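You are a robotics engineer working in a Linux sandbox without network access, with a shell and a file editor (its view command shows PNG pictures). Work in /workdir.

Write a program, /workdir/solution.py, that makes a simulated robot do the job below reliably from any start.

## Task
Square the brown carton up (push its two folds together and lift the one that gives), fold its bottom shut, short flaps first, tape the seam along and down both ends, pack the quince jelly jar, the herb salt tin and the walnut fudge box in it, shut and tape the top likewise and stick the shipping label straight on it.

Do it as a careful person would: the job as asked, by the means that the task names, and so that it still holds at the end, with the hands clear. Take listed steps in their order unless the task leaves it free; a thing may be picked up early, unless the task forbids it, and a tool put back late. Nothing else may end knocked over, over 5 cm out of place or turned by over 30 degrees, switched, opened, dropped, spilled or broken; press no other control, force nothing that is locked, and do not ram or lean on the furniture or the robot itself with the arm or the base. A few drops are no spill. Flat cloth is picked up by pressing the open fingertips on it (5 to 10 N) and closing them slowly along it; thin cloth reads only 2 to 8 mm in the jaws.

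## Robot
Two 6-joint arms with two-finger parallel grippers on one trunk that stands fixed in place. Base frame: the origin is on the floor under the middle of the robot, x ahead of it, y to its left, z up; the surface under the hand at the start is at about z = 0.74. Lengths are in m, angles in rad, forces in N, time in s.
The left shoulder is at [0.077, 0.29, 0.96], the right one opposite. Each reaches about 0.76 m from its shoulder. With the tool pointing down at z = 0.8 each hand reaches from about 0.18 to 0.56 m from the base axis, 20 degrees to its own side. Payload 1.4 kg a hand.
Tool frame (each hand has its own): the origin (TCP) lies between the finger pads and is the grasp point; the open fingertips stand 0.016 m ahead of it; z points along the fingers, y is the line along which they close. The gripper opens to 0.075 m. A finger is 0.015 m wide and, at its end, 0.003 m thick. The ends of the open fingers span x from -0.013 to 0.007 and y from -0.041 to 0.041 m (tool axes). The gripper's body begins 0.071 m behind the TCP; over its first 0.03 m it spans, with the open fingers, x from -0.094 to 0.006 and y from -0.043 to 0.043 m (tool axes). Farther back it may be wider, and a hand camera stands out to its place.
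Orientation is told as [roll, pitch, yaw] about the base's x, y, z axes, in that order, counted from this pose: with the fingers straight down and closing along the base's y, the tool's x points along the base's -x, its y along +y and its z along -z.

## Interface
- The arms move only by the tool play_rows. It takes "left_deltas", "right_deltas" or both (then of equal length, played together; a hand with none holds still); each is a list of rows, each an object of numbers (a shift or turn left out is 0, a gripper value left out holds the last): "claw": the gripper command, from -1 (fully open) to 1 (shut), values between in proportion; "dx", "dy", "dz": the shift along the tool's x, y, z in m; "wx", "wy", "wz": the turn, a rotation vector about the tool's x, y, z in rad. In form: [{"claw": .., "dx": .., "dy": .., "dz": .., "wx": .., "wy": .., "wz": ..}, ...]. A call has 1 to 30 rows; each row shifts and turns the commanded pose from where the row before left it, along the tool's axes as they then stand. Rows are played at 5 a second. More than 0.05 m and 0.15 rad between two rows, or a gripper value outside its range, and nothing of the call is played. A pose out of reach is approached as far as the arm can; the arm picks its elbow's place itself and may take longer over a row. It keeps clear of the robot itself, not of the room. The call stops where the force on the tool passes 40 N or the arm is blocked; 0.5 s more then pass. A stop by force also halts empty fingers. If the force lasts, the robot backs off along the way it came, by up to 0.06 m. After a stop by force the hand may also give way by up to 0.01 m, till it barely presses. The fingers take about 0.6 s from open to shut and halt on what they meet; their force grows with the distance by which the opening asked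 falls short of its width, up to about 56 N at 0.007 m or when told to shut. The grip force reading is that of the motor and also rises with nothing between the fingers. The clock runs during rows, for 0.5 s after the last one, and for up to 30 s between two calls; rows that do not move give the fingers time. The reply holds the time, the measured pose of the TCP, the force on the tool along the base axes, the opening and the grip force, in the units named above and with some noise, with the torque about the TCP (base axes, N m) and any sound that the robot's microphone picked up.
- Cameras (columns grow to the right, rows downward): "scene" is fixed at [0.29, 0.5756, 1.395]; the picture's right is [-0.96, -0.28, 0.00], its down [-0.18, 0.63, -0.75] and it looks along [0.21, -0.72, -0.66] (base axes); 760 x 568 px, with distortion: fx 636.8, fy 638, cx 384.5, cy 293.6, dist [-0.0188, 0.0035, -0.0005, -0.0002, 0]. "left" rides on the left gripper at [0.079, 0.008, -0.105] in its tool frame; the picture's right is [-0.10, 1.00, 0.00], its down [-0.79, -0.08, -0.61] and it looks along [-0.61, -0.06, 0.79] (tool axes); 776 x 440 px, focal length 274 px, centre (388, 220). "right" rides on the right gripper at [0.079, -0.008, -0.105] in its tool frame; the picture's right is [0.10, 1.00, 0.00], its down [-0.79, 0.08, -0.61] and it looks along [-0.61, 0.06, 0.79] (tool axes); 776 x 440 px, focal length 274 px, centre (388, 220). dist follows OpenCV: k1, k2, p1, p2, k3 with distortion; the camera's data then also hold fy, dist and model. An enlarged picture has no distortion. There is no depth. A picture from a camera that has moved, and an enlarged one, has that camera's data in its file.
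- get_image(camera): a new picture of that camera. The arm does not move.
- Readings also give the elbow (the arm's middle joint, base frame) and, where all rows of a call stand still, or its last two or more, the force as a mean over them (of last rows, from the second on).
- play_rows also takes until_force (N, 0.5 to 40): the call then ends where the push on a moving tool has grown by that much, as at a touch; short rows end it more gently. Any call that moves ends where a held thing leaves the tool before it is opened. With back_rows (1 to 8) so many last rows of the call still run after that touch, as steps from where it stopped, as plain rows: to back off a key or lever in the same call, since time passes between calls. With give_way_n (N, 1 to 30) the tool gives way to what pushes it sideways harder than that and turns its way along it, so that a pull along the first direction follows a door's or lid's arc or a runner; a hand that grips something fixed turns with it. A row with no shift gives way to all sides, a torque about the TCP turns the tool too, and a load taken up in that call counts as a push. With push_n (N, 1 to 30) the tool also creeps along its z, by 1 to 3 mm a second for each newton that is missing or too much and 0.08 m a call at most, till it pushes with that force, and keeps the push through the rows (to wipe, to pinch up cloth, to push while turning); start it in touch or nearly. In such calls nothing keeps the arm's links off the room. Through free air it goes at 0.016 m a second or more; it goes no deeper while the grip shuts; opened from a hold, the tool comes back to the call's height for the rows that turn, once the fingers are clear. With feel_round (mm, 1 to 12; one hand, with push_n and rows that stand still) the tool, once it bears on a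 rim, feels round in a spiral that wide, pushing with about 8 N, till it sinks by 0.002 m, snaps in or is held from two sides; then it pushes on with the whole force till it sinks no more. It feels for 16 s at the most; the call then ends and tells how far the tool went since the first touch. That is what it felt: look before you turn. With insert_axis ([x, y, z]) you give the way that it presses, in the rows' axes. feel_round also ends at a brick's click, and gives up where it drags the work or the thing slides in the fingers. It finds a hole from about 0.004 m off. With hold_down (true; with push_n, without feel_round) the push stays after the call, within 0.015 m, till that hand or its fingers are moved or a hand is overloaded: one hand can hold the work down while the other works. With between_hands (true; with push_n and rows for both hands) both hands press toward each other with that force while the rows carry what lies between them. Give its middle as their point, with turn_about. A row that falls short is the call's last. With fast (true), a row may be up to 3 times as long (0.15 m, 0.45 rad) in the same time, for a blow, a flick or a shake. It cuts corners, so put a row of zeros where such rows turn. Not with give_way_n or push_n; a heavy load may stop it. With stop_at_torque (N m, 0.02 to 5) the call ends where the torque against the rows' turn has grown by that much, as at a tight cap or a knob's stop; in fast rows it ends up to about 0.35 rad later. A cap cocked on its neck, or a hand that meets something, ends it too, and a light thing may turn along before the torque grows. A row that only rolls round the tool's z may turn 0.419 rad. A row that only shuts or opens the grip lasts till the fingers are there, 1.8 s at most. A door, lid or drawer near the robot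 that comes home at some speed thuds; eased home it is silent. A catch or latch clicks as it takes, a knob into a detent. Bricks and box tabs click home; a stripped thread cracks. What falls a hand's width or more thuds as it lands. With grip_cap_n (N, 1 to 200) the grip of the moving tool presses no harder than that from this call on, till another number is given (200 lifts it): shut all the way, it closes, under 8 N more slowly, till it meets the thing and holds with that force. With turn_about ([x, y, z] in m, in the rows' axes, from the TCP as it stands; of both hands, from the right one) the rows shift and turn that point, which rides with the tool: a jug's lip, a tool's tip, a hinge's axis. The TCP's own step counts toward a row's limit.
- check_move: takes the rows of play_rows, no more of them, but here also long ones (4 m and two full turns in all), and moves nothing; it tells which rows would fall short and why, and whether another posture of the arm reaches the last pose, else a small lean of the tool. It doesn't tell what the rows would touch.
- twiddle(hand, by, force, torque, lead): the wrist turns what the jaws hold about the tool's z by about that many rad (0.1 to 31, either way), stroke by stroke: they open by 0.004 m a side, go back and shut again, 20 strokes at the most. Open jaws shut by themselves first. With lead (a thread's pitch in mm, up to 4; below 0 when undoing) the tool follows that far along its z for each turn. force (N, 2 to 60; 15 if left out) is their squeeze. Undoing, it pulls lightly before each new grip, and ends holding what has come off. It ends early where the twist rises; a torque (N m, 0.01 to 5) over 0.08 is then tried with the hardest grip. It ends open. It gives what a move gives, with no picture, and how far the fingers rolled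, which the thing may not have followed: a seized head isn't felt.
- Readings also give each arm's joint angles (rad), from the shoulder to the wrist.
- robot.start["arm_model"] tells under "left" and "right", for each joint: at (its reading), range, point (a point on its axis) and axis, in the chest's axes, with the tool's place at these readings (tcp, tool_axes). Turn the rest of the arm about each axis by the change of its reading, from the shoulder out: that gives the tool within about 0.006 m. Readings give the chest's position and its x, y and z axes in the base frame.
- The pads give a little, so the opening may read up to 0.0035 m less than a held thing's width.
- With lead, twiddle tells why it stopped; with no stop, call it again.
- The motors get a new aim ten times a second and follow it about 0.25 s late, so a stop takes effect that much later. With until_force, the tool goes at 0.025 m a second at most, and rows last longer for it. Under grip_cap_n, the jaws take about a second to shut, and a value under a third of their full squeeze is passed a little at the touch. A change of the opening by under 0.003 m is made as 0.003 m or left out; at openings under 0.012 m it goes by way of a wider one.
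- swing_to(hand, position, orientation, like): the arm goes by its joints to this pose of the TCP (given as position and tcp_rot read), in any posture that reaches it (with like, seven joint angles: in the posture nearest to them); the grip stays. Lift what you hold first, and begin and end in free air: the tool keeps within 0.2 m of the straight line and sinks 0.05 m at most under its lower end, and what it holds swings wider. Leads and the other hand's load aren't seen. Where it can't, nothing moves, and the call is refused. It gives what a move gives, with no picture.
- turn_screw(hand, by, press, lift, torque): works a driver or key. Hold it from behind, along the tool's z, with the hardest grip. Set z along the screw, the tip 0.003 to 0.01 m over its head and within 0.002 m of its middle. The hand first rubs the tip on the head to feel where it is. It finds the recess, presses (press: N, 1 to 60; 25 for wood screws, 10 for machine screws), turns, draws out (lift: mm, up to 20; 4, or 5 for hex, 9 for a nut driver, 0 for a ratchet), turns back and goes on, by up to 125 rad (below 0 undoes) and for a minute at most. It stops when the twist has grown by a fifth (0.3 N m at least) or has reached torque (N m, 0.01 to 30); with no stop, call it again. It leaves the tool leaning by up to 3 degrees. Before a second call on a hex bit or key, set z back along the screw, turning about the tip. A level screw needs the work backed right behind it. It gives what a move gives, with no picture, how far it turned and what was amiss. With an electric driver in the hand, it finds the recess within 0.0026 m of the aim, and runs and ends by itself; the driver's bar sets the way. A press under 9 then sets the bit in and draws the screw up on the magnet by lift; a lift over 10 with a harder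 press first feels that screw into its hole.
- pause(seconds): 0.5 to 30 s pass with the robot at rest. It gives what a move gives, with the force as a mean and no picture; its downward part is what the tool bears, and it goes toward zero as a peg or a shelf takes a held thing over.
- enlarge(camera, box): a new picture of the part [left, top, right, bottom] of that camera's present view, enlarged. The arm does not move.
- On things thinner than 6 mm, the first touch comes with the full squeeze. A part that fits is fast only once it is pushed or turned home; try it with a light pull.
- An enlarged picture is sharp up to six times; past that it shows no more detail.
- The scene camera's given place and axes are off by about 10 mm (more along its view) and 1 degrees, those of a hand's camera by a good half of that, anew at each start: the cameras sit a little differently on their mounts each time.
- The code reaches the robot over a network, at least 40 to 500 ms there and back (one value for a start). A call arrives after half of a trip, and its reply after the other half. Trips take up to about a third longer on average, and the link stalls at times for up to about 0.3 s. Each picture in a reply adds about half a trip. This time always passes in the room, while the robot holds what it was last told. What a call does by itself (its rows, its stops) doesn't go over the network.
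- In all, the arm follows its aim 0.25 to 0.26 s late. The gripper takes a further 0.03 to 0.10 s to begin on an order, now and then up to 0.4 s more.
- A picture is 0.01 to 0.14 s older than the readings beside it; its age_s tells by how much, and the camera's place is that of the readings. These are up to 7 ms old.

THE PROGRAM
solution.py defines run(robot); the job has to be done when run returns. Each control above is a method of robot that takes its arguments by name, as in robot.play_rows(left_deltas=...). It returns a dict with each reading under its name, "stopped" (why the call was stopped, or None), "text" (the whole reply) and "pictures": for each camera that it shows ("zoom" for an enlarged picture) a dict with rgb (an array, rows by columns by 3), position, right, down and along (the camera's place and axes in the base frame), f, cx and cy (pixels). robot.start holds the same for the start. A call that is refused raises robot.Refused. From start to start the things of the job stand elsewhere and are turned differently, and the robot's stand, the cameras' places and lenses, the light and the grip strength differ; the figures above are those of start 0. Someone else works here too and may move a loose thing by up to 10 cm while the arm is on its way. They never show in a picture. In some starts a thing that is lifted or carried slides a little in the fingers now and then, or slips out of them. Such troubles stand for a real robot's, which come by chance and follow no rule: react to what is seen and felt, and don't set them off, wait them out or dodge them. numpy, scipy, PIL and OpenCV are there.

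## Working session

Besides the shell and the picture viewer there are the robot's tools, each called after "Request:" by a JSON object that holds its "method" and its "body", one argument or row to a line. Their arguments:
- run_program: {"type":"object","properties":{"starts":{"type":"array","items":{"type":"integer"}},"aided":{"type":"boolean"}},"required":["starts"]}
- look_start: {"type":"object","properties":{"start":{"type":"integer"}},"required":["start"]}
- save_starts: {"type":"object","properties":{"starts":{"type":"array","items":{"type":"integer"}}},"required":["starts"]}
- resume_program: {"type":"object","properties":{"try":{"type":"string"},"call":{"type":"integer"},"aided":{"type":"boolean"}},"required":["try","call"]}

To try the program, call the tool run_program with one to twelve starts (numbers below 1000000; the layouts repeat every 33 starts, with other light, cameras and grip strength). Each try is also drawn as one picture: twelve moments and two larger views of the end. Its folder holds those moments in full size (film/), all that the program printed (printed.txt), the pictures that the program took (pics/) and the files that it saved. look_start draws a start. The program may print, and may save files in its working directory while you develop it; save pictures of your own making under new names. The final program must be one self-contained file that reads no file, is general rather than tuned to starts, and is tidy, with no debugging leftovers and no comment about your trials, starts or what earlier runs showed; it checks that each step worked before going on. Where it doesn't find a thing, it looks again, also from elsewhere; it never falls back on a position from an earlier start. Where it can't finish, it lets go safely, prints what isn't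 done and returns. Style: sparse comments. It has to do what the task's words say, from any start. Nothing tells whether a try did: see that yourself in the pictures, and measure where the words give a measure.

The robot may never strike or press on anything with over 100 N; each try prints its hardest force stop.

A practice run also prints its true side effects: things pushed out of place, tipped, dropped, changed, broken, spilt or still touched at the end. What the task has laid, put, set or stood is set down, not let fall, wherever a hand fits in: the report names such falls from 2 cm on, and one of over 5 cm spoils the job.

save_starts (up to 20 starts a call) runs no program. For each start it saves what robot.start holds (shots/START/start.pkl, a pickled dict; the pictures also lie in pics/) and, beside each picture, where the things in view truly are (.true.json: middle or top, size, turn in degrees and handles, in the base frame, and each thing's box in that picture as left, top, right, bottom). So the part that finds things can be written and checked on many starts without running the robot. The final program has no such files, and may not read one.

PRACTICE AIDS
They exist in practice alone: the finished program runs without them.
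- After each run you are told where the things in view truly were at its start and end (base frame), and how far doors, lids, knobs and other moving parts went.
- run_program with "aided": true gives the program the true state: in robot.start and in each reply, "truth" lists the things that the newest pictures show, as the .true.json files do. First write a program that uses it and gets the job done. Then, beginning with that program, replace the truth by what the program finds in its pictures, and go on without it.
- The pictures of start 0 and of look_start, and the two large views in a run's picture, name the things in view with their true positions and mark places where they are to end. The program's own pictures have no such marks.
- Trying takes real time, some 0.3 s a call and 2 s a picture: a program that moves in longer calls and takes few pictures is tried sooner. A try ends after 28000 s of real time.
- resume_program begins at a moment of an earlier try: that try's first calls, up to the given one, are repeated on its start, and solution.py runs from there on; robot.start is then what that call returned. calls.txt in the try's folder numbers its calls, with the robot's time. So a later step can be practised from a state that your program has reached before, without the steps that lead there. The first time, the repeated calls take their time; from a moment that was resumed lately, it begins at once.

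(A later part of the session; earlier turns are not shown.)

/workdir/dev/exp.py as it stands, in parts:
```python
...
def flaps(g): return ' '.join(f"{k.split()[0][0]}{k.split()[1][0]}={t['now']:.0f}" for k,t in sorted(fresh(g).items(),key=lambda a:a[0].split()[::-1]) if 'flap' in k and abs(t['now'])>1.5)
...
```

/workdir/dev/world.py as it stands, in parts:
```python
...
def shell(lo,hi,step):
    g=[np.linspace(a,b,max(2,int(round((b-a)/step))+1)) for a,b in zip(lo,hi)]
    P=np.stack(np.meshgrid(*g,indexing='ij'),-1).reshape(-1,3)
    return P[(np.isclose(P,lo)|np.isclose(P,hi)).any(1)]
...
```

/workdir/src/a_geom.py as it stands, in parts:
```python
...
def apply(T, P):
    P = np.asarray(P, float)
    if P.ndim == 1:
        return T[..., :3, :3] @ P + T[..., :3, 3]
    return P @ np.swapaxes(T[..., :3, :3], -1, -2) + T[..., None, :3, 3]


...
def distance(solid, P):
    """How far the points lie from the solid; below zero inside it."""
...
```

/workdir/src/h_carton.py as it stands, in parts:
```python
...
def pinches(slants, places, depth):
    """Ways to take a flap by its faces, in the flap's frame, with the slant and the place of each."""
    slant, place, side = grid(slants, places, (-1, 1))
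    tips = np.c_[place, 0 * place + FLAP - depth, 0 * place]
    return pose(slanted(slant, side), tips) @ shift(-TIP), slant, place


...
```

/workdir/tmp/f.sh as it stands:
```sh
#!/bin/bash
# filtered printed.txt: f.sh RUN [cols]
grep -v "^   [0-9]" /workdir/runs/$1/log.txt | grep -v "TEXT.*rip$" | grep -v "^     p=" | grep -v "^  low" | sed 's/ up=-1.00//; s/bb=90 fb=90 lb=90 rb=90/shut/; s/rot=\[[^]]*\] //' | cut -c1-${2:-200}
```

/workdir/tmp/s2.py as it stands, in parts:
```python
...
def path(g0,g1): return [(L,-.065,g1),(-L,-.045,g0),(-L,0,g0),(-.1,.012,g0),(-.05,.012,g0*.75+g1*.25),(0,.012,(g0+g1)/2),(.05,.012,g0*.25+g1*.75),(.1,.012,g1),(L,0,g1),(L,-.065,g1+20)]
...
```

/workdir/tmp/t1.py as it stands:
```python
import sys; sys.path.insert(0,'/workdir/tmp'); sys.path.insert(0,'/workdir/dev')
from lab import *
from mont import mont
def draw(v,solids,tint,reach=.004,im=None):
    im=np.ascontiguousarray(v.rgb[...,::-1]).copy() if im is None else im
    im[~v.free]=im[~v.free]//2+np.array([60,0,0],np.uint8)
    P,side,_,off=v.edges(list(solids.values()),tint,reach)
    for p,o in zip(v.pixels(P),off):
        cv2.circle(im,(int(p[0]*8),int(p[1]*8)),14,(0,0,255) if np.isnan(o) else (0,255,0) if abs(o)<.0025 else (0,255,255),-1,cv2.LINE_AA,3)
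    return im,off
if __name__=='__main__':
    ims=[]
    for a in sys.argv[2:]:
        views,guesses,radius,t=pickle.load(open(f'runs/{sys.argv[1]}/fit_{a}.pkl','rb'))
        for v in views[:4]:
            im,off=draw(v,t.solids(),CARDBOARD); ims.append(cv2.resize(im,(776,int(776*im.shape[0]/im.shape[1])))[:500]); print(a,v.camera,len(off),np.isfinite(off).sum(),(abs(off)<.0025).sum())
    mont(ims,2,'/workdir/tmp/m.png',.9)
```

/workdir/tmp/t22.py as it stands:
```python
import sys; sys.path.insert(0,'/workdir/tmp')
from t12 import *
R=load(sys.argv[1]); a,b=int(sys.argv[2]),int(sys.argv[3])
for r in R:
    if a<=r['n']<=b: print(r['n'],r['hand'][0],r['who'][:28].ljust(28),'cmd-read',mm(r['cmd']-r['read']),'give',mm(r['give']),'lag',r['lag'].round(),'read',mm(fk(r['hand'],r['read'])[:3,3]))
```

```bash
cd /workdir; cat src/k_tape.py | sed -n 1,112p; sed -n '/^def pick_up/,/^def move_good/p' src/j_pack.py
```

```text
# ---------------------------------------------------------------- taping

# The roller's way: mm along the seam, mm over the lid, the handle's rise in degrees, N along, N up, and rows.
FAR_HALF = np.array([
    (-150, -48, 82, 0, 0, 0), (-135, -48, 84, 0, 0, 3), (-120.5, -48, 84, 1.5, 0, 4), (-120.5, -48, 84, 5.5, .5, 5),
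    (-120.5, -35, 84, 5.5, .8, 3), (-120.5, -22, 84, 5.5, .8, 3), (-120.5, -8, 84, 5.5, .8, 3),
    (-120.5, -8, 84, 1.5, .5, 3), (-118.5, 6, 84, 1.5, .3, 2), (-110, 9, 83, 1.5, -.5, 2), (-110, 8.4, 82, 2.7, -5, 3),
    (-110, 9, 82, 1, -.5, 3), (-97, 13, 80, 1, 0, 3), (-97, 12, 80, .5, -6, 3), (-70, 12, 74, .5, -6, 4)])
NEAR_HALF = np.array([
    FAR_HALF[-1], (0, 12, 56, .5, -6, 7), (50, 12, 48, .5, -6, 5), (98, 12, 43, .5, -6, 5), (100, 12, 42, .5, -2, 2),
    (110, 8.4, 42, 0, -1.5, 2), (110, 8.4, 42, -1.8, -5, 3), (111, 9, 41, 0, -1, 3), (121.5, 3, 39, 0, -.3, 2),
    (120.5, -9, 36, -1, -.3, 2), (120.5, -9, 36, -5.5, -.5, 4), (120.5, -22, 31, -5.5, -.8, 3),
    (120.5, -33, 30, -5.5, -.8, 3), (120.5, -43, 30, -5.5, -.8, 3)])
CUTS = np.array([NEAR_HALF[-1], *((120.5, -46, rise, -4.5, -.3, 3) for rise in range(38, 69, 6))])
BACKHAND = pose(ry(-rad(20)) @ axes(-EZ, EX), [-.045, -.017, .008]) @ shift(-TIP)
FOREHANDS = pose(ry(-rad(np.arange(10, 36, 6.0))) @ axes(-EZ, -EX), [-.06, -.017, .012]) @ shift(-TIP)


def gun_at(along, up, rise):
    """The gun's frame in the lid's."""
    R = ry(-rad(rise)) @ np.array([[-1.0, 0, 0], [0, 0, 1], [0, 1, 0]])
    return pose(R, np.array([along, 0, up]) / 1000) @ shift(-ROLLER)


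def backhand_merit(rig, G):
    return rig['right'].best_of(BACKHAND[None], over(rig, 'gun', G), hand_points(.055), room=0.02)[1]


def stage_gun(rig):
    """Lays the tape gun aside, turned so that the right hand can take it as it has to for taping."""
    G, points = rig.places['gun'], points_of('gun')
    x, y, yaw = grid(np.arange(.3, .53, .02), np.arange(-.74, -.5, .02), rad(np.arange(0, 61, 10)))
    spots = pose(rz(yaw), np.c_[x, y, 0 * x + TABLE])
    P = apply(spots, points[::2])
    busy = rings(SPOT[False], .2, [TABLE])
    if rig.carton.angle == FLAT:
        busy = np.vstack([busy, apply(flat_goal(rig), [[.3, -.1, 0], [.3, 0, 0], [.26, .12, 0]])])
    away = np.linalg.norm(P[:, :, None, :2] - busy[:, :2], axis=3).min((1, 2))
    cost = 8 * np.maximum(0, 0.1 - away) + np.hypot(x - .37, y + .66)
    cost += 99 * ((rig.on_table(apply(spots, [.03, 0, 0])) < 0.05) | (rig.room(P, ['gun']).min(1) < 0.02))
    best = (-9, None, None)
    for k in np.argsort(cost)[:150]:
        if 1 - cost[k] > best[0] and (merit := backhand_merit(rig, spots[k])) > 0.3:
            stages = over(rig, 'gun', spots[k]) + over(rig, 'gun', G)
            j, other = rig['right'].best_of(FOREHANDS, stages, hand_points(.055))
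            best = max(best, (min(merit, other) - cost[k], spots[k], j), key=lambda plan: plan[0])
    need(best[0] > -1, 'there is no room for the tape gun')
    pick_up(rig, 'right', 'gun', FOREHANDS, 0.1 * np.abs(np.arange(len(FOREHANDS)) - best[2]))
    if rig.home is None:
        rig.home = rig.places['gun']
    put_down(rig, 'right', best[1])


def return_gun(rig):
    stages = over(rig, 'gun', rig.home)
    merits = [rig['right'].best_of(H[None], stages, hand_points(.055))[1] for H in FOREHANDS]
    pick_up(rig, 'right', 'gun', FOREHANDS, -np.array(merits))
    put_down(rig, 'right', rig.home)


def gun_sweep(rig, lid, H, legs, margin=0.0):
    """The right arm and the gun as solids at each leg, as they stand and, with a margin, as they are told to."""
    arm, sweep, (width, _, _, weight, centre) = rig['right'], [], GRIPS['gun']
    for *place, along, up, _ in legs:
        G = lid @ gun_at(*place)
        q = arm.angles(G @ H)
        asked = leaning('right', q - arm.offsets, lid[:3, :3] @ [along, 0, up], apply(inv(H), ROLLER))
        asked = leaning('right', asked, EZ * weight, apply(inv(H), centre))
        sweep.append({**arm_solids('right', q, width, arm.footing), **solids_of('gun', G),
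                      **told(grown(arm_solids('right', asked, width), margin))})
    return sweep


def roll_on(rig, lid, H, legs):
    """Goes from the first leg to the last, and lets the arm catch up after each."""
    for start, (*place, along, up, rows) in zip(legs, legs[1:]):
        path = [lid @ gun_at(*point) @ H for point in np.linspace(start[:3], place, int(rows) + 1)[1:]]
        rig.play({'right': path}, pushes={'right': lid[:3, :3] @ [along, 0, up]})
        rig.debug_roller(lid, H, place, along, up)


def cut_tape(rig, lid, H):
    """Tips the gun till the blade is heard to cut, and draws it off the wall."""
    for legs in zip(CUTS, CUTS[1:]):
        roll_on(rig, lid, H, legs)
        if rig.sounds[-1:] == ['snap'] and legs[1][2] > 45:
            break
    along, up, rise = legs[1][:3]
    roll_on(rig, lid, H, [legs[1], (along, up, rise, 0, 0, 3), (along + 25, up, rise, 0, 0, 4)])


def hold_aside(rig, lid, H):
    """The left hand leaves the seam and holds the carton by the far edge of its lid."""
    arm, P = rig['left'], lid @ shift([.06, -.06, 0])
    sweep = gun_sweep(rig, lid, H, NEAR_HALF[:1]) + gun_sweep(rig, lid, H, [*NEAR_HALF[[2, 5, 8, 11, 13]], CUTS[5]], 0.025)
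    hold = arm.choose('hold the carton', [(P, {**rig.solids(), **solids}, -EZ * 15) for solids in sweep],
                      lambda R: 0.4 * np.arccos(-R[:, 2, 2]))
    rig.press(left=0 * EZ)
    rig.move(left=raised(arm.aim, 0.025))
    arm.point = TIP
    rig.travel(left=raised(P @ hold, 0.025), jaws={'left': 0})
    rig.move(left=P @ hold, step=0.01, pushes={'left': -EZ * 3})
    rig.press(left=-EZ * 15)


def tape_cover(views, F, lengths):
    """How much of a stretch along the frame's x is seen to be redder than the card beside it; nan if out of sight."""
    along, across = np.meshgrid(lengths, (-.055, .055, -.008, .008))
    P, rises = apply(F, np.stack([along, across, 0 * along], -1)), []
    for view in views:
        if unit(view.eye - F[:3, 3]) @ F[:3, 2] > 0.3:
            red = view.read(view.tinted((1, 0, 0), 1), P)
def pick_up(rig, hand, name, holds, cost=0.0):
    """Takes a thing with the best of the holds and lifts it a little. Returns the hold as it came out."""
    arm, (width, jaws, squeeze, weight, centre) = rig[hand], GRIPS[name]
    for _ in range(5):
        before = rig.places[name]
        roll = np.abs(arm.angles(before @ holds)[:, 5]) * 0.05
        H = holds[arm.select(f'take the {name}', holds, over(rig, name, before), hand_points(jaws), cost + roll)]
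        rig.travel(**{hand: raised(before @ H, 0.065)}, jaws={hand: jaws})
        G = rig.see(name, hand)
        if (np.array(gap(G, before)) > [0.02, 0.2]).any():
            continue
        rig.move(**{hand: [raised(G @ H, 0.045), G @ H]}, step=0.02)
        rig.settle(hand)
        rig.grip(hand, 0, grip_cap_n=squeeze)
        if abs(arm.width - width) < 0.006:
            H = inv(G) @ arm.now()
            arm.carry(apply(inv(H), points_of(name)), weight, apply(inv(H), centre), (name, H))
            del rig.things[name]
            rig.move(**{hand: raised(G @ H, 0.03)}, step=0.02)
            return H
        let_go(rig, hand, jaws)
        rig.move(**{hand: raised(G @ H, 0.065)})
    raise Failed(f'the {name} could not be gripped')


def let_go(rig, hand, width):
    rig[hand].carry()
    rig[hand].point = TIP
    rig.grip(hand, width, 4, grip_cap_n=200)


def put_down(rig, hand, G):
    name, H = rig[hand].held
    rig.travel(**{hand: raised(G @ H, 0.03)})
    rig.move(**{hand: raised(G @ H, 0.004)}, step=0.012)
    rig[hand].carry()
    rig.note(name, G)
    rig.move(**{hand: raised(G @ H, -0.001)}, step=0.005)
    let_go(rig, hand, GRIPS[name][1])
    rig.move(**{hand: raised(G @ H, 0.065)})
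    rig.see(name, hand)


def holds_on(name, pitches, along=0.0):
    """The tool's poses on a good, with the fingertips a little under its top, and the pitch of each."""
    yaw, pitch = grid((0, 180) if name == 'box' else range(0, 360, 15), pitches)
    R = rz(rad(yaw)) @ ry(rad(pitch)) @ axes(-EZ, EX)
    depth = 0.018 if name == 'box' else 0.023
    return pose(R, rz(rad(yaw)) @ EX * along + EZ * (GOODS[name][2] - depth)) @ shift(-TIP), pitch


def move_good(rig, name, spots, cost, suits=lambda G: True):
```

```bash
cd /workdir; python tmp/t1.py 085_start51 388 2>&1 | tail -3; sed -n '/^class Rig/,$p' src/c_rig.py
```

```text
388 scene 227 210 164
388 left 184 102 88
388 right 168 146 143
class Rig:
    """Both arms, and the solids that they have to keep clear of."""

    def __init__(self, robot):
        self.robot = robot
        self.arms = {hand: Arm(hand, robot.start) for hand in HANDS}
        self.things, self.sounds = {}, []
        self.scene, self.scene_fix = robot.start['pictures']['scene'], np.eye(4)

    def __getitem__(self, hand):
        return self.arms[hand]

    def call(self, name, **arguments):
        reply = getattr(self.robot, name)(**arguments)
        if 'left_position' in reply:
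            for arm in self.arms.values():
                arm.note(reply)
        self.sounds += re.findall(r'\b(?:rip|snap)\b', reply['text'])
        return reply

    def solids(self, hand=None, without=(), **more):
        """All known solids; with a hand, those of the other arm too."""
        solids = dict(FIXTURES)
        for thing, parts in {**self.things, **more}.items():
            if thing not in without:
                solids.update({f'{thing} {name}': part for name, part in parts.items()})
        if hand:
            other = self[other_of(hand)]
            solids.update(arm_solids(other.hand, other.angles(other.aim), other.jaws, other.footing))
            solids.update(told(arm_solids(other.hand, ik(other.hand, other.command)[0], other.jaws)))
            if len(other.load):
                solids['load'] = box(other.aim, other.load.min(0), other.load.max(0))
        return solids

    def view(self, camera, around=None, margin=0.002):
        """A new picture. That of the scene is enlarged to the part that holds the given points."""
        if camera == 'scene':
            size = np.array(self.scene['rgb'].shape[1::-1])
            middle, half = size / 2, size / 2
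            if around is not None:
                Y = apply(inv(self.scene_fix @ camera_pose(self.scene)), around)
                pixels = Y[:, :2] / Y[:, 2:] * self.scene['f'] + [self.scene['cx'], self.scene['cy']]
                half = half * np.clip((np.ptp(pixels, axis=0) / size).max(), 0.25, 1)
                middle = np.clip((pixels.min(0) + pixels.max(0)) / 2, half, size - half)
            corners = [int(v) for v in np.r_[middle - half, middle + half]]
            data = self.call('enlarge', camera=camera, box=corners)['pictures']['zoom']
            T = self.scene_fix @ camera_pose(data)
        else:
            data, arm = self.call('get_image', camera=camera)['pictures'][camera], self[camera]
            arm.read = camera_pose(data) @ inv(arm.lens)
            T = arm.now() @ arm.mount @ arm.lens
        return View(camera, data, T, self.blockers(T[:3, 3], margin))

    def blockers(self, eye, margin=0.002):
        """The solids of the robot that may stand in a camera's way."""
        solids = []
        for hand, arm in self.arms.items():
            body = arm_solids(hand, arm.joints(), arm.width, arm.footing, np.linspace(.016, -.06, 12))
            solids += grown(body, margin).values()
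            if len(arm.load):
                solids.append(box(arm.now(), arm.load.min(0), arm.load.max(0)))
        return [solid for solid in solids if distance(solid, eye) > 0.012]

    def play(self, paths, jaws=None, pushes=None, late=False, **options):
        """Follows a pose a row with each hand, while its push goes over to the one given."""
        count = max(map(len, paths.values()))
        pushes = {hand: push if np.ndim(push) == 2 else np.linspace(self[hand].push, push, count + 1)[1:]
                  for hand, push in (pushes or {}).items()}
        for hand, path in paths.items():
            need(self[hand].solve(np.array(path))[1].min() > -0.02, f'the {hand} hand cannot reach')
        jaws = {hand: np.atleast_1d(widths) for hand, widths in (jaws or {}).items()}
        for hand, widths in jaws.items():
            self[hand].jaws = widths[-1]
        first = 0
        while first < count:
            rows, states = {hand + '_deltas': [] for hand in paths}, [{hand: self[hand].state() for hand in paths}]
            for i in range(first, min(count, first + 30)):
                for hand, path in paths.items():
                    arm = self[hand]
                    if hand in pushes:
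                        arm.push = pushes[hand][min(i, len(pushes[hand]) - 1)]
                    row = arm.row(path[min(i, len(path) - 1)])
                    if hand in jaws and (not late or i >= len(path) - 4):
                        row['claw'] = float(np.clip(1 - 2 * jaws[hand][min(i, len(jaws[hand]) - 1)] / OPEN, -1, 1))
                    rows[hand + '_deltas'].append(row)
                states.append({hand: self[hand].state() for hand in paths})
            reply = self.call('play_rows', **rows, **options)
            if reply['stopped']:
                first += self.stopped(reply['stopped'], states, jaws)
                count = max(count, first + 2)
            else:
                first += self.played(reply['text'], states)
            need(not any(arm.lost_load() for arm in self.arms.values()), 'a thing slipped out of the fingers')

    def played(self, text, states):
        """How many rows were played: one that falls short is the last, and it may only do so by a little."""
        shorts = re.findall(r'(\w+) hand out of reach.*?row (\d+).*?short by ([\d.]+) m and ([\d.]+) rad', text)
        row = min((int(found[1]) for found in shorts), default=len(states) - 1)
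        for hand, state in states[row].items():
            self[hand].restore(state)
        for hand, _, *short in shorts:
            arm, before, short = self[hand], states[row - 1][hand][0], np.array(short, float)
            arm.command = between(arm.command, before, min(1, short @ [1, .1] / (np.dot(gap(arm.command, before), [1, .1]) + 1e-9)))
            if (short > [0.025, 0.14]).any():
                arm.aim = arm.now()
                raise Failed(f'the {hand} hand fell short')
        return row

    def stopped(self, reason, states, jaws):
        """The row to go on from, if all that stopped the call was that something touched by both fingers left them."""
        found = re.search(r'row (\d+) \((\w+) hand\): the held thing left', reason)
        if found and not any(self[hand].push.any() for hand in HANDS if hand not in states[0]):
            arm, row = self[found[2]], int(found[1])
            if not len(arm.load) and (arm.hand in jaws or arm.jaws > 0.001):
                for hand, state in states[row].items():
                    self[hand].restore((self[hand].read, *state[1:]))
                return row
        for arm in self.arms.values():
            arm.sync()
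        raise Failed(f'the arm was stopped ({reason})')

    def move(self, step=0.035, turn=0.11, jaws=None, pushes=None, **goals):
        """Straight moves through the given pose or poses of each hand."""
        paths = {hand: timed([self[hand].aim, *np.reshape(goal, (-1, 4, 4))], step, turn)
                 for hand, goal in goals.items()}
        self.play(paths, jaws, pushes)

    def together(self, goals, step=0.015, turn=0.09, jaws=None, pushes=None):
        """Like move, with the fingertips of both hands passing their poses at the same times."""
        ways = {hand: [T @ shift(TIP) for T in (self[hand].aim, *np.reshape(goal, (-1, 4, 4)))]
                for hand, goal in goals.items()}
        lengths = np.max([[max(d / step, a / turn) for d, a in map(gap, way, way[1:])] for way in ways.values()], 0)
        ends = np.r_[0, np.cumsum(lengths + 1e-6)]
        clock = [T[0, 3] for T in timed([np.eye(4), shift(EX * ends[-1])], 1, 1)]
        places = np.minimum(np.interp(clock, ends, np.arange(len(ends))), len(lengths) - 1e-9)
        self.play({hand: [between(way[int(t)], way[int(t) + 1], t % 1) @ shift(-TIP) for t in places]
                   for hand, way in ways.items()}, jaws, pushes)

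    def press(self, rows=4, **pushes):
        self.play({hand: [self[hand].aim] * rows for hand in pushes}, pushes=pushes)

    def grip(self, hand, width, rows=1, **options):
        self.play({hand: [self[hand].aim] * rows}, {hand: width}, **options)

    def path_to(self, hand, goal, jaws, solids):
        arm = self[hand]
        q, margin = arm.solve(goal)
        need(margin > 0, f'the {hand} hand cannot reach')
        points = np.vstack([arm.points(), hand_points(jaws)[:2 * len(FINGER)]])
        corners = route(arm, arm.angles(arm.aim), q, points, solids)
        need(corners, f'no free way for the {hand} hand')
        steps = [a + (b - a) * t for a, b in zip(corners, corners[1:]) for t in np.arange(12) / 12]
        return timed(list(arm.tool(np.array(steps + [q]))), 0.042, 0.13)

    def travel(self, jaws=None, without=(), **goals):
        """Takes the hands to their goals round all that is known, together where that is safe."""
        jaws = jaws or {}
        if len(goals) == 2:
            paths = {hand: self.path_to(hand, goal, jaws.get(hand, self[hand].jaws), self.solids(None, without))
                     for hand, goal in goals.items()}
            if self.apart(paths):
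                self.sweep(paths, jaws)
                return
        for hand, goal in goals.items():
            path = self.path_to(hand, goal, jaws.get(hand, self[hand].jaws), self.solids(hand, without))
            self.sweep({hand: path}, jaws)

    def sweep(self, paths, jaws):
        self.play(paths, {hand: jaws[hand] for hand in paths if hand in jaws}, dict.fromkeys(paths, 0 * EZ), late=True)
        for hand, path in paths.items():
            if len(path) > 4 and gap(self[hand].now(), self[hand].aim)[0] < 0.03:
                self[hand].realign()

    def apart(self, paths):
        arm = self['right']
        for i in range(max(map(len, paths.values()))):
            left, right = (paths[hand][min(i, len(paths[hand]) - 1)] for hand in HANDS)
            if arm.clearance(arm.angles(right)[None], arm.points(), self['left'].solids(left, OPEN))[0] < 0.025:
                return False
        return True

    def settle(self, *hands, tries=2, within=0.002):
        """Takes out what friction has left of the way to the aim."""
        for _ in range(tries):
            off = [h for h in hands if (np.array(gap(self[h].now(), self[h].aim)) > [within, 0.015]).any()]
            for arm in map(self.arms.get, off):
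                miss = arm.angles(arm.aim) - arm.joints()
                large = np.abs(miss) > 0.002
                arm.trim = np.where(large, np.where(np.sign(miss) * arm.lag > 0.9, arm.trim + miss, 0), arm.trim)
                arm.lag = np.where(large, np.sign(miss), arm.lag)
            if off:
                self.play({hand: [self[hand].aim] * 2 for hand in off})


def other_of(hand):
    return 'left' if hand == 'right' else 'right'
```

View /workdir/tmp/m.png

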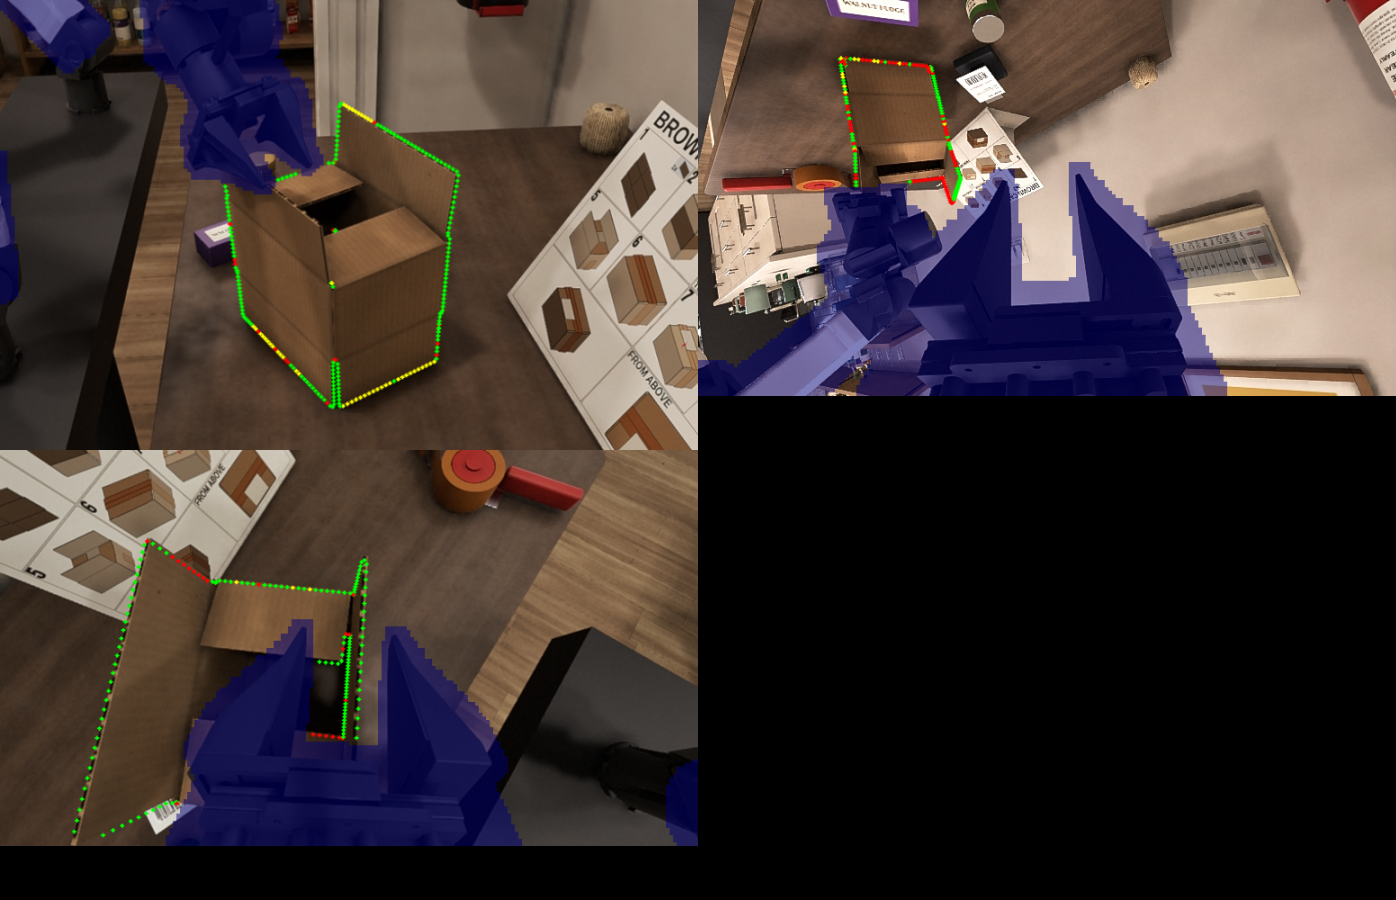

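```bash
cd /workdir
sed -n '/^def lay_strip/,$p' src/k_tape.py; sed -n '/^\[527 790/,/^\[534 799/p' runs/085_start35/log.txt | cut -c1-170; python tmp/t22.py 085_start35 528 534 | cut -c1-60,125-160;  bash tmp/f.sh 085_start35 170 | sed -n '/^\[570 851/,$p' | grep -v "hold_shut\|pressed"; bash tmp/f.sh 085_start40 170 | sed -n '/MARK s7/,/MARK s8/p' | grep -v "hold_shut\|pressed"; bash tmp/f.sh 085_start50 150 | grep -B3 -A4 "TEXT 426"
```

```text
def lay_strip(rig, lid, H):
    rig.sounds.clear()
    roll_on(rig, lid, H, FAR_HALF)
    hold_aside(rig, lid, H)
    roll_on(rig, lid, H, NEAR_HALF[:-1])
    whole = 'snap' not in rig.sounds
    roll_on(rig, lid, H, NEAR_HALF[-2:])
    cut_tape(rig, lid, H)
    rig.debug('cut')
    rig.press(left=0 * EZ)
    rig.move(left=raised(rig['left'].aim, 0.03))
    rig.debug('lifted')
    rig.travel(left=REST['left'])
    rig.debug('left gone')
    put_down(rig, 'right', rig.places['gun'])
    need(taped(rig) and whole, 'the tape does not run all the way')
[527 790s] pick_up gun at [ 336 -639] moved [ 0 -1] err [ 4.  -1.7] 1.1 tilt 0 1
  TEXT 533 stopped in row 7 (right hand): the held thing left the tool; the commanded pose is now the measured one
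[533 799s] HITCH the arm was stopped (stopped in row 7 (right hand): the held thing left the tool; the commanded pose is now the measured one)
[534 799s] (HITCH the arm was stopped (stopped in row 7 (right hand): the held thing left the tool; the commanded pose is now the measured one)) [ 480 -201  795] yaw=132 
528 r move.play                    cmd-read [ -6  28   0 -17[ 284 -669  759]
529 r settle.play                  cmd-read [ -3  31 -25 -21[ 284 -671  759]
530 r settle.play                  cmd-read [  9  31 -28 -21[ 287 -672  759]
531 r grip.play                    cmd-read [  8  28 -23 -16[ 287 -675  759]
532 r move.play                    cmd-read [   2  -45  -34  1. -1.  1.] read [ 291 -677  795]
533 r sweep.play                   cmd-read [  811  -306    .  1. -1. -1. -1.] read [ 412 -646  
[570 851s] persist [ 480 -201  795] yaw=132 wall=92.3 bb=53 fb=53 lb=89 rb=89 | err=[ 0.5  0.2 -0.2] wall-0.6  slr:0.71/1.6 
[572 857s] pick_up gun at [ 414 -637] moved [7 1] err [9.6 0.3] 1.3 tilt 0 1
[581 869s] put_down gun at [ 357 -639] moved [-3  1] err [8.5 0.4] 1.7 tilt 0 1
[595 888s] pick_up gun at [ 353 -641] moved [-5 -2] err [ 4.  -1.4] 1.7 tilt 0 1
  TEXT 599 stopped in row 4 (right hand): the held thing left the tool; the commanded pose is now the measured one
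[599 894s] HITCH the arm was stopped (stopped in row 4 (right hand): the held thing left the tool; the commanded pose is now the measured one)
[600 894s] (HITCH the arm was stopped (stopped in row 4 (right hand): the held thing left the tool; the commanded pose is now the measured one)) [ 480 -201  795] yaw=132 
[611 913s] persist [ 480 -201  795] yaw=132 wall=92.3 bb=53 fb=53 lb=89 rb=89 | err=[ 1.3  0.1 -0.3] wall-0.6  slr:0.72/1.7 
FAILED 8 the arm was stopped (stopped in row 4 (right hand): the held thing left the tool; the commanded pose is now the measured one)
MARK s7 call 508
[522 763s] pick_up gun at [ 376 -658] moved [-1 -1] err [-0.3 -1.7] 1.0 tilt 0 1
  TEXT 528 stopped in row 7 (right hand): the held thing left the tool; the commanded pose is now the measured one
[528 772s] HITCH the arm was stopped (stopped in row 7 (right hand): the held thing left the tool; the commanded pose is now the measured one)
[529 772s] (HITCH the arm was stopped (stopped in row 7 (right hand): the held thing left the tool; the commanded pose is now the measured one)) [ 483 -201  795] yaw=132 
[540 789s] persist [ 483 -201  795] yaw=132 wall=91.4 bb=53 fb=53 lb=88 rb=88 | err=[-0.5  1.2 -0.2] wall-0.2 bb+37 fb+37 slr:0.59/1.8 
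[543 796s] pick_up gun at [ 416 -645] moved [-33 -49] err [ 2.3 -0.8] 1.2 tilt 0 2
[545 798s] pick_up gun at [ 417 -645] moved [1 0] err [ 3.1 -0.5] 0.8 tilt 0 1
[554 810s] put_down gun at [ 379 -661] moved [-1 -1] err [ 2.5 -1.1] 0.7 tilt 0 1
[568 829s] pick_up gun at [ 376 -662] moved [-2 -1] err [ 0.3 -2.5] 0.7 tilt 0 1
MARK ready1 call 576
  TEXT 596 heard: snap
[614 892s] (cut) [ 502 -222  795] yaw=131 wall=91.4 bb=52 fb=47 lb=88 rb=88 l:[ 155  -64 -102] e=[  66   -4 -102] r:[177  -2 -47] e=[ 3 -2 -1]
[617 894s] (lifted) [ 504 -229  795] yaw=129 wall=91.4 bb=52 fb=47 lb=88 rb=88 l:[ 97 -75  42] e=[ -1 -16  12] r:[184   2 -47] e=[ 3 -2  0]
[619 899s] (left gone) [ 504 -229  795] yaw=129 wall=91.4 bb=52 fb=47 lb=88 rb=88 l:[ 555 -101  267] e=[ 1 -3  2] r:[184   1 -46] e=[ 3 -2  0]
[626 914s] put_down gun at [ 379 -661] moved [3 1] err [ 1.2 -0.2] 1.1 tilt 0 1
[628 914s] taped [ 504 -229  795] yaw=129 wall=91.4 bb=52 fb=47 lb=88 rb=88 | err=[-1.2  0.2 -0.3] wall+0.4 fb+43 bb+38 sl:0.60/2.0 
  tape sl 0.0
[630 914s] HITCH the tape does not run all the way
[631 914s] (HITCH the tape does not run all the way) [ 504 -229  795] yaw=129 wall=91.4 bb=52 fb=47 lb=88 rb=88 l:[ 558 -102  265] e=[ 4 -4 -1] r:[-260  424  -38] e=[-3  
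[642 931s] persist [ 504 -229  795] yaw=129 wall=91.4 bb=52 fb=47 lb=88 rb=88 | err=[-0.6  0.7 -0.3] wall-0.3  slr:0.63/1.8 
[655 949s] pick_up gun at [ 377 -662] moved [-2 -1] err [-0.7 -1.4] 1.1 tilt 0 1
MARK ready1 call 661
  TEXT 696 heard: snap
[699 1013s] (cut) [ 504 -229  795] yaw=129 wall=91.4 shut l:[ 66 -61   9] e=[ 5 -1  9] r:[147   1 -50] e=[ 0  0 -4]
[702 1015s] (lifted) [ 504 -229  795] yaw=129 wall=91.4 shut l:[ 62 -63  43] e=[ 1 -3 13] r:[146   1 -50] e=[ 0  1 -4]
[704 1020s] (left gone) [ 504 -229  795] yaw=129 wall=91.4 shut l:[554 -99 268] e=[ 0 -1  3] r:[146   0 -49] e=[ 0  0 -3]
[711 1035s] put_down gun at [ 377 -660] moved [-1  2] err [1.7 0.5] 1.2 tilt 0 1
[713 1035s] taped [ 504 -229  795] yaw=129 wall=91.4  | err=[-1.2  0.3 -0.3] wall+0.0  sl:0.68/1.9 
  tape sl 0.9523809523809523
  tape slr 1.0
  tape slr 1.0
MARK s8 call 720
[416 679s] put_down tin at [308 -18] moved [-2  2] err [ 0.9 -0.7] 0.0 tilt 0 1
[419 686s] pick_up tin at [305 -20] moved [-3 -1] err [-2.6 -1.9] 0.0 tilt 0 1
[425 692s] stow [ 486 -205  795] yaw=132 wall=92.5  | err=[ 0.3  0.3 -0.2] wall+0.1  sl:0.92/2.4 
  TEXT 426 stopped in row 7 (right hand): the held thing left the tool; the commanded pose is now the measured one
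[426 696s] HITCH the arm was stopped (stopped in row 7 (right hand): the held thing left the tool; the commanded pose is now the measured one)
[427 696s] (HITCH the arm was stopped (stopped in row 7 (right hand): the held thing left the tool; the commanded pose is now the measured one)) [ 486
[438 710s] persist [ 486 -205  795] yaw=132 wall=92.5  | err=[ 1.  -1.  -0.2] wall-0.2  slr:0.68/1.7 
[441 715s] pick_up tin at [405 -22] moved [ -1 -13] err [-1.9  0.6] -0.0 tilt 0 1
```

```bash
cd /workdir; sed -n '/MARK ready1 call 576/,/^\[617/p' runs/085_start40/log.txt | cut -c1-150 | head -50; sed -n '/^def taped/,/^def lay_strip/p' src/k_tape.py; grep -n "def debug_roller" -A12 dev/lab.py | cut -c1-220
```

```text
MARK ready1 call 576
   577 [-135.  -48.   84.    0.    0.] at [-133    0  -48] w 21.8 F [-5. -4. -4.] 
   578 [-120.5  -48.    84.     1.5    0. ] at [-120   -2  -46] w 21.8 F [-6. -3. -3.] 
  TEXT 579 heard: rip
   579 [-120.5  -48.    84.     5.5    0.5] at [-123   -3  -45] w 21.8 F [-11.  -2.  -4.] 
  TEXT 580 heard: rip
   580 [-120.5  -35.    84.     5.5    0.8] at [-122   -5  -30] w 21.8 F [-6. -0. -8.] 
  TEXT 581 heard: rip
   581 [-120.5  -22.    84.     5.5    0.8] at [-123   -5  -16] w 21.8 F [-6.  1. -8.] 
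   582 [-120.5   -8.    84.     5.5    0.8] at [-123   -5   -4] w 21.8 F [-5.  0. -7.] 
   583 [-120.5   -8.    84.     1.5    0.5] at [-112  -10    6] w 21.8 F [-1. -2. -6.] 
   584 [-118.5    6.    84.     1.5    0.3] at [-111   -9   12] w 21.8 F [-0. -0. -6.] 
   585 [-110.     9.    83.     1.5   -0.5] at [-109   -6   17] w 21.8 F [-6. -3. -0.] 
   586 [-110.     8.4   82.     2.7   -5. ] at [-117   -4    7] w 21.8 F [-5. -2. -1.] 
   587 [-110.     9.    82.     1.    -0.5] at [-113   -1    4] w 21.8 F [-1. -2. -6.] 
   588 [-97.  13.  80.   1.   0.] at [-95  -7  20] w 21.8 F [-5. -3. -1.] 
   589 [-97.   12.   80.    0.5  -6. ] at [-96 -10  23] w 21.8 F [-3. -2.  4.] 
   590 [-70.   12.   74.    0.5  -6. ] at [-77 -11  22] w 21.8 F [-3. -3.  3.] 
  TEXT 596 heard: snap
   596 [ 0.  12.  56.   0.5 -6. ] at [-2 -1 13] w 21.8 F [-2. -3.  3.] 
   597 [50.  12.  48.   0.5 -6. ] at [45 -1 14] w 21.8 F [-1.  1.  4.] 
   598 [98.  12.  43.   0.5 -6. ] at [93  0 14] w 21.8 F [-2.  5.  1.] 
   599 [100.   12.   42.    0.5  -2. ] at [96  2 14] w 21.8 F [-1.  3. -1.] 
   600 [110.    8.4  42.    0.   -1.5] at [119  -8   4] w 21.8 F [-1.  2. -4.] 
   601 [110.    8.4  42.   -1.8  -5. ] at [118   2  -6] w 21.8 F [ 1.  2. -3.] 
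   602 [111.   9.  41.   0.  -1.] at [118  -3   2] w 21.8 F [-3.  3. -4.] 
   603 [121.5   3.   39.    0.   -0.3] at [125  -5   2] w 21.8 F [-1.  1. -3.] 
   604 [120.5  -9.   36.   -1.   -0.3] at [121   1 -13] w 21.8 F [ 1. -0. -2.] 
   605 [120.5  -9.   36.   -5.5  -0.5] at [92 19  8] w 21.8 F [ 1.  1. -1.] 
   606 [120.5 -22.   31.   -5.5  -0.8] at [82 26  9] w 21.8 F [ 1. -1.  1.] 
   607 [120.5 -33.   30.   -5.5  -0.8] at [81 25  8] w 21.8 F [ 2. -1.  3.] 
   608 [120.5 -43.   30.   -5.5  -0.8] at [80 26  8] w 21.8 F [ 3. -1.  6.] 
   609 [120.5 -46.   38.   -4.5  -0.3] at [78 18  7] w 21.8 F [ 6. -1.  2.] 
   610 [120.5 -46.   44.   -4.5  -0.3] at [79  5  6] w 21.8 F [ 7. -0.  4.] 
   611 [120.5 -46.   50.   -4.5  -0.3] at [82 -8  5] w 21.8 F [2. 1. 0.] 
   612 [120.5 -46.   50.    0.    0. ] at [119 -10 -28] w 21.8 F [-0.  0. -3.] 
   613 [145.5 -46.   50.    0.    0. ] at [148  -2 -47] w 21.8 F [-3.  4. -4.] 
[614 892s] (cut) [ 502 -222  795] yaw=131 up=-1.00 wall=91.4 bb=52 fb=47 lb=88 rb=88 l:[ 155  -64 -102] e=[  66   -4 -102] r:[177  -2 -47] e=[ 3 -2 -1
[617 894s] (lifted) [ 504 -229  795] yaw=129 up=-1.00 wall=91.4 bb=52 fb=47 lb=88 rb=88 l:[ 97 -75  42] e=[ -1 -16  12] r:[184   2 -47] e=[ 3 -2  0]
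def taped(rig):
    """Whether tape is seen all along the seam and down both ends."""
    lid = rig.see_carton(rig.carton).lid()
    views = rig.glance(rig.carton.points())
    for hand, way, lengths in (('right', 0, np.arange(-.1, .101, .01)), ('right', -1, np.arange(-.005, .0151, .004)),
                               ('left', 1, np.arange(-.015, .0051, .004))):
        F = lid @ pose(ry(way * np.pi / 2), [way * (LONG / 2 + CARD), 0, -.025 * abs(way)])
        for aside in (0, .5, -.5):
            if np.isnan(tape_cover(views, F, lengths)):
                views += rig.visit(hand, F[:3, 3], aside * F[:3, 1] - F[:3, 2] - 0.7 * EZ, 0.26)
        rig.debug_tape(views, F, lengths)
        if tape_cover(views, F, lengths) < 0.8:
            return False
    return True


def tape(rig):
    """Shuts the long flaps and runs one strip up the far wall, along the seam and down the near wall."""
    if backhand_merit(rig, rig.places['gun']) < 0.15:
        stage_gun(rig)
    lid = rig.carton.lid()
    lid = hold_shut(rig, gun_sweep(rig, lid, BACKHAND, FAR_HALF[[1, 6, 9, -1]])).lid()
    H = pick_up(rig, 'right', 'gun', BACKHAND[None])
    rig['right'].point = apply(inv(H), ROLLER)
    rig.travel(right=lid @ gun_at(*FAR_HALF[0, :3]) @ H)
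    rig.settle('right')
    rig.press(left=-EZ * 17)
    rig.mark('ready%d' % rig.carton.upright())
    lay_strip(rig, lid, H)


def lay_strip(rig, lid, H):
142:    def debug_roller(s,lid,H,place,along,up):
143-        if DRY or not OPT['roller']: return
144-        R=s['right']; G=R.now()@inv(H); r=s.r; t=''
145-        if OPT['roller']>1:
146-            s.truth.pop(NAMES['gun'],None); s.call('get_image',camera='scene'); g=s.truth.get(NAMES['gun'])
147-            if g:
148-                L=s.true().lid(); c,h=apply(s.M,g['centre']),apply(s.M,g['handles'][0]); Q=Rotation.align_vectors([h-c,G[:3,2]],[[-.094,-.017,0],EZ],[np.inf,1])[0].as_matrix()
149-                t=f"true {mm(apply(inv(L),c+Q@(ROLLER-[0,0,.029])))} slip {deg(logr(G[:3,:3].T@Q)).round(0)} tilt {g['tilt']} lid {mm((inv(lid)@L)[:3,3])}"
150-        print(f"   {s.n} {np.array([*place,along,up])} at {mm(apply(inv(lid)@G,ROLLER))} w {R.width*1000:.1f} F {(lid[:3,:3].T@r['right_force']).round(0)}",t)
151-    def debug_tape(s,views,F,lengths):
152-        print('  tape',''.join(v.camera[0] for v in views),tape_cover(views,F,lengths)); pickle.dump((views,F,lengths,s.true()),open(f'tape_{s.n:03}_{len(lengths)}_{lengths[0]*1000:.0f}.pkl','wb'))
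153-    def debug_label(s,views,L,x,share,errors):
154-        t=s.truth.get(NAMES['label']); print('  label',''.join(v.camera[0] for v in views),(x*[1000,1000,57,1000,57,57]).round(1),f'{share:.2f}',(errors[:3]*[1000,1000,57]).round(1),'true',mm(apply(s.M,t['centre'])-L
```

```bash
cd /workdir; sed -n 1,40p src/b_arm.py | cut -c1-150; sed -n '/^def arm_solids/,/^def told/p' src/b_arm.py | cut -c1-150; sed -n '/    def best_of/,/^def route/p' src/b_arm.py | head -42; grep -n "def best_of" -A24 src/c_rig.py | head -50
```

```text
# ---------------------------------------------------------------- the arms

LOW = np.array([-2.583, -1.536, 0.035, -1.536, 0.035, -2.059])
HIGH = np.array([3.019, 2.059, 3.054, 1.536, 3.107, 2.059])
STIFFNESS = np.array([80, 80, 80, 10, 10, 10.0])
UPPER, FORE, BEND, WRIST = 0.264, 0.2523, 0.2402, 0.0737
FLANGE = np.array([0.0442, 0.0, 0.1665])
DOWN = np.diag([-1.0, 1.0, -1.0])
TIP = np.array([0.003, 0.0, 0.016])
OPEN = 0.075
LINK_POINTS = (np.linspace(.55, 1, 4), [1], np.linspace(.16, 1, 6), [.5, 1], [1])


def base_of(hand):
    return np.array([0.06, -0.3 * SIDE[hand], 0.96])


def chain(hand, q):
    """Tool pose, points along the arm from the shoulder to the wrist's motor, and the elbow's two sides."""
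    s = SIDE[hand]
    q = np.moveaxis(q, -1, 0)
    H = rz(s * q[0])
    shoulder = base_of(hand) + H[..., 0] * 0.02
    elbow = shoulder + (H @ ry(q[1]))[..., 2] * UPPER
    wrist = elbow + (H @ ry(q[1] + q[2] - BEND))[..., 2] * FORE
    F = H @ ry(q[1] + q[2] + q[3])
    end = wrist + F[..., 2] * WRIST
    R = F @ rx(s * (q[4] - np.pi / 2)) @ rz(s * q[5])
    forearm = elbow - (H @ ry(q[1] + q[2]))[..., 0] * FORE * np.sin(BEND)
    joints = (shoulder, elbow, forearm, wrist, end, end - F[..., 0] * 0.058)
    return pose(R, end + R @ FLANGE), joints, (elbow - H[..., 1] * 0.028, elbow + H[..., 1] * 0.028)


def fk(hand, q):
    return chain(hand, q)[0]


def ik(hand, T):
    """Joint angles, and how far they stay from their limits."""
    s, R = SIDE[hand], T[..., :3, :3]
def arm_solids(hand, q, width, footing=np.eye(4), cuts=(.016, 0, -.02, -.052)):
    T, joints, elbow = chain(hand, q)
    T, joints, elbow = footing @ T, apply(footing, joints), apply(footing, elbow)
    solids = [*(rod(a, b, .042) for a, b in [*zip(joints, joints[1:]), elbow]),
              box(T, [-.095, -.042, -.086], [.007, .042, cuts[-1]]), box(T, [-.015, -.019, -.132], [.099, .019, -.11]),
              cylinder(T @ shift([-.044, 0, 0]), .03, -.2, -.08)]
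    for z0, z1 in zip(cuts, cuts[1:]):
        x, thick = (np.interp(-max(z1, z0 - 0.017), -SECTIONS[:, 0], SECTIONS[:, k]) for k in (1, 2))
        solids += [box(T, [x, s * width / 2, z0], [.007, s * (width / 2 + thick), z1]) for s in (-1, 1)]
    return {f'{hand} arm {k}': solid for k, solid in enumerate(solids)}


def told(solids):
    def best_of(self, options, stages, points, cost=0.0, room=0.012, grace=0.0):
        """The best way to hold the tool, and its merit (1 at best).

        stages: (frame, solids[, push]); the tool stands at frame @ option in each.
        """
        q, margin = self.solve(np.array([stage[0] for stage in stages])[:, None] @ options)
        lean = np.zeros(q.shape)
        for k, stage in enumerate(stages):
            if len(stage) > 2:
                lean[k] = leaning(self.hand, q[k], stage[2]) - q[k]
                margin[k] = np.minimum(margin[k], self.solve(self.tool(q[k] + lean[k]))[1] + 0.15)
        reach = np.minimum(margin.min(0) / 0.3, 1)
        reach[np.abs(np.diff(q, axis=0)).max((0, 2), initial=0) > 2.5] = -1
        cost = np.broadcast_to(cost, reach.shape)
        order = np.argsort(cost - reach)
        best = (-np.inf, 0, -9.0)
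        for part in np.array_split(order, 1 + len(order) // 24):
            merit = reach[part].copy()
            for k, (_, solids, *_) in enumerate(stages):
                alive = np.flatnonzero((merit - cost[part] > best[0]) & (merit > 0))
                if len(alive):
                    free = self.clearance(q[k, part[alive]], points, solids, grace, room, lean[k, part[alive]])
                    merit[alive] = np.minimum(merit[alive], free / room)
            k = np.argmax(merit - cost[part])
            if merit[k] - cost[part[k]] > best[0]:
                best = (merit[k] - cost[part[k]], part[k], merit[k])
        return best[1], best[2]

    def select(self, what, options, stages, points, cost=0.0, room=0.012):
        k, merit = self.best_of(options, stages, points, cost, room)
        need(merit > 0.1, f'the {self.hand} hand finds no way to {what}')
        return k

    def choose(self, what, stages, cost):
        """The best way to touch the origins of the stages' frames with the shut fingertips."""
        points, options = hand_points(0), ORIENTATIONS
        grace = np.maximum(0, 0.02 - 0.4 * np.linalg.norm(points - TIP, axis=1))
        for spread in (0.1, 0.04, None):
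            options = options[cost(options) < 1]
            holds = pose(options, -options @ TIP)
            k, merit = self.best_of(holds, stages, points, cost(options), 0.02, grace)
            if spread:
```

```bash
cd /workdir; cp -r src tmp/src_bak8; grep -n "^SECTIONS\|^FINGER\|^PALM" -A2 src/b_arm.py | cut -c1-170; cat > tmp/x1.py <<'EOF'
import sys; sys.path.insert(0,'/workdir/dev')
from lab import *
for nm,args in (('stand',(range(-56, 57, 8), (-.06, -.03, 0, .03, .06), 0.035)),('shift',(range(-48, 49, 8), (-.04, -.02, 0, .02, .04), .03)),('end',(np.arange(48, 97, 8), -np.array([.08, .07]), 0.018))):
    holds,slant,place=pinches(*args)
    E=shell([-.1015,0,0],[.1015,FLAP,0.001],.008)
    P=apply(inv(holds),E)
    d1=distance(box(np.eye(4),[-.095,-.042,-.086],[.007,.042,-.052]),P).min(1); d2=distance(box(np.eye(4),[-.015,-.019,-.132],[.099,.019,-.11]),P).min(1)
    print(nm)
    side=np.sign(holds[:,2,1])
    for p in np.unique(place):
        k=(place==p)&(side==1)
        print(f'{p:5.2f}',' '.join(f'{s}:{1000*min(a,b):.0f}' for s,a,b in zip(slant[k],d1[k],d2[k])))
EOF
python tmp/x1.py; cat tmp/ed.py | head -20
```

```text
69:SECTIONS = np.array([[.016, -.002, .003], [0, -.018, .005], [-.02, -.038, .012], [-.037, -.057, .02],
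70-                     [-.052, -.093, .025], [-.066, -.093, .025]])
71-
--
81:FINGER = finger_points()
82:PALM = np.vstack([shell([-.095, -.042, -.086], [.007, .042, -.062], .018),
83-                  rings([-.044, 0], .029, np.arange(-.1, -.2, -.02), 10),
84-                  shell([.077, -.019, -.132], [.099, .019, -.11], .02),
stand
-0.06 -56:-10 -48:-11 -40:1 -32:21 -24:25 -16:29 -8:32 0:33 8:28 16:23 24:19 32:16 40:15 48:14 56:14
-0.03 -56:-3 -48:5 -40:15 -32:21 -24:26 -16:29 -8:32 0:33 8:23 16:15 24:7 32:0 40:-5 48:-9 56:-11
 0.00 -56:1 -48:8 -40:15 -32:21 -24:26 -16:29 -8:32 0:33 8:19 16:6 24:-5 32:-15 40:-16 48:-15 56:-17
 0.03 -56:2 -48:8 -40:15 -32:21 -24:25 -16:29 -8:32 0:33 8:19 16:4 24:-8 32:-16 40:-17 48:-17 56:-16
 0.06 -56:14 -48:14 -40:15 -32:21 -24:26 -16:29 -8:32 0:33 8:19 16:3 24:-9 32:-17 40:-16 48:-17 56:-16
shift
-0.04 -48:1 -40:12 -32:26 -24:31 -16:34 -8:37 0:38 8:30 16:22 24:16 32:10 40:5 48:2
-0.02 -48:13 -40:20 -32:26 -24:31 -16:34 -8:37 0:38 8:27 16:17 24:7 32:-1 40:-7 48:-13
 0.00 -48:13 -40:20 -32:26 -24:31 -16:34 -8:37 0:38 8:24 16:11 24:-1 32:-11 40:-15 48:-17
 0.02 -48:13 -40:20 -32:26 -24:31 -16:34 -8:37 0:38 8:24 16:8 24:-6 32:-16 40:-17 48:-16
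 0.04 -48:13 -40:20 -32:26 -24:31 -16:34 -8:37 0:38 8:24 16:9 24:-4 32:-15 40:-16 48:-17
end
-0.08 48:40 56:40 64:41 72:42 80:45 88:46 96:41
-0.07 48:33 56:32 64:32 72:33 80:35 88:36 96:31
def edit(f,*pairs):
    s=open(f).read()
    for a,b in pairs:
        assert s.count(a)==1,(f,a,s.count(a))
        s=s.replace(a,b)
    open(f,'w').write(s)
def cut(f,a,b,new):
    """replace from the start of a up to the start of b (b=None: end)"""
    s=open(f).read(); assert s.count(a)==1,(f,a,s.count(a)); i=s.index(a); j=len(s) if b is None else s.index(b,i+1)
    open(f,'w').write(s[:i]+new+s[j:])
```

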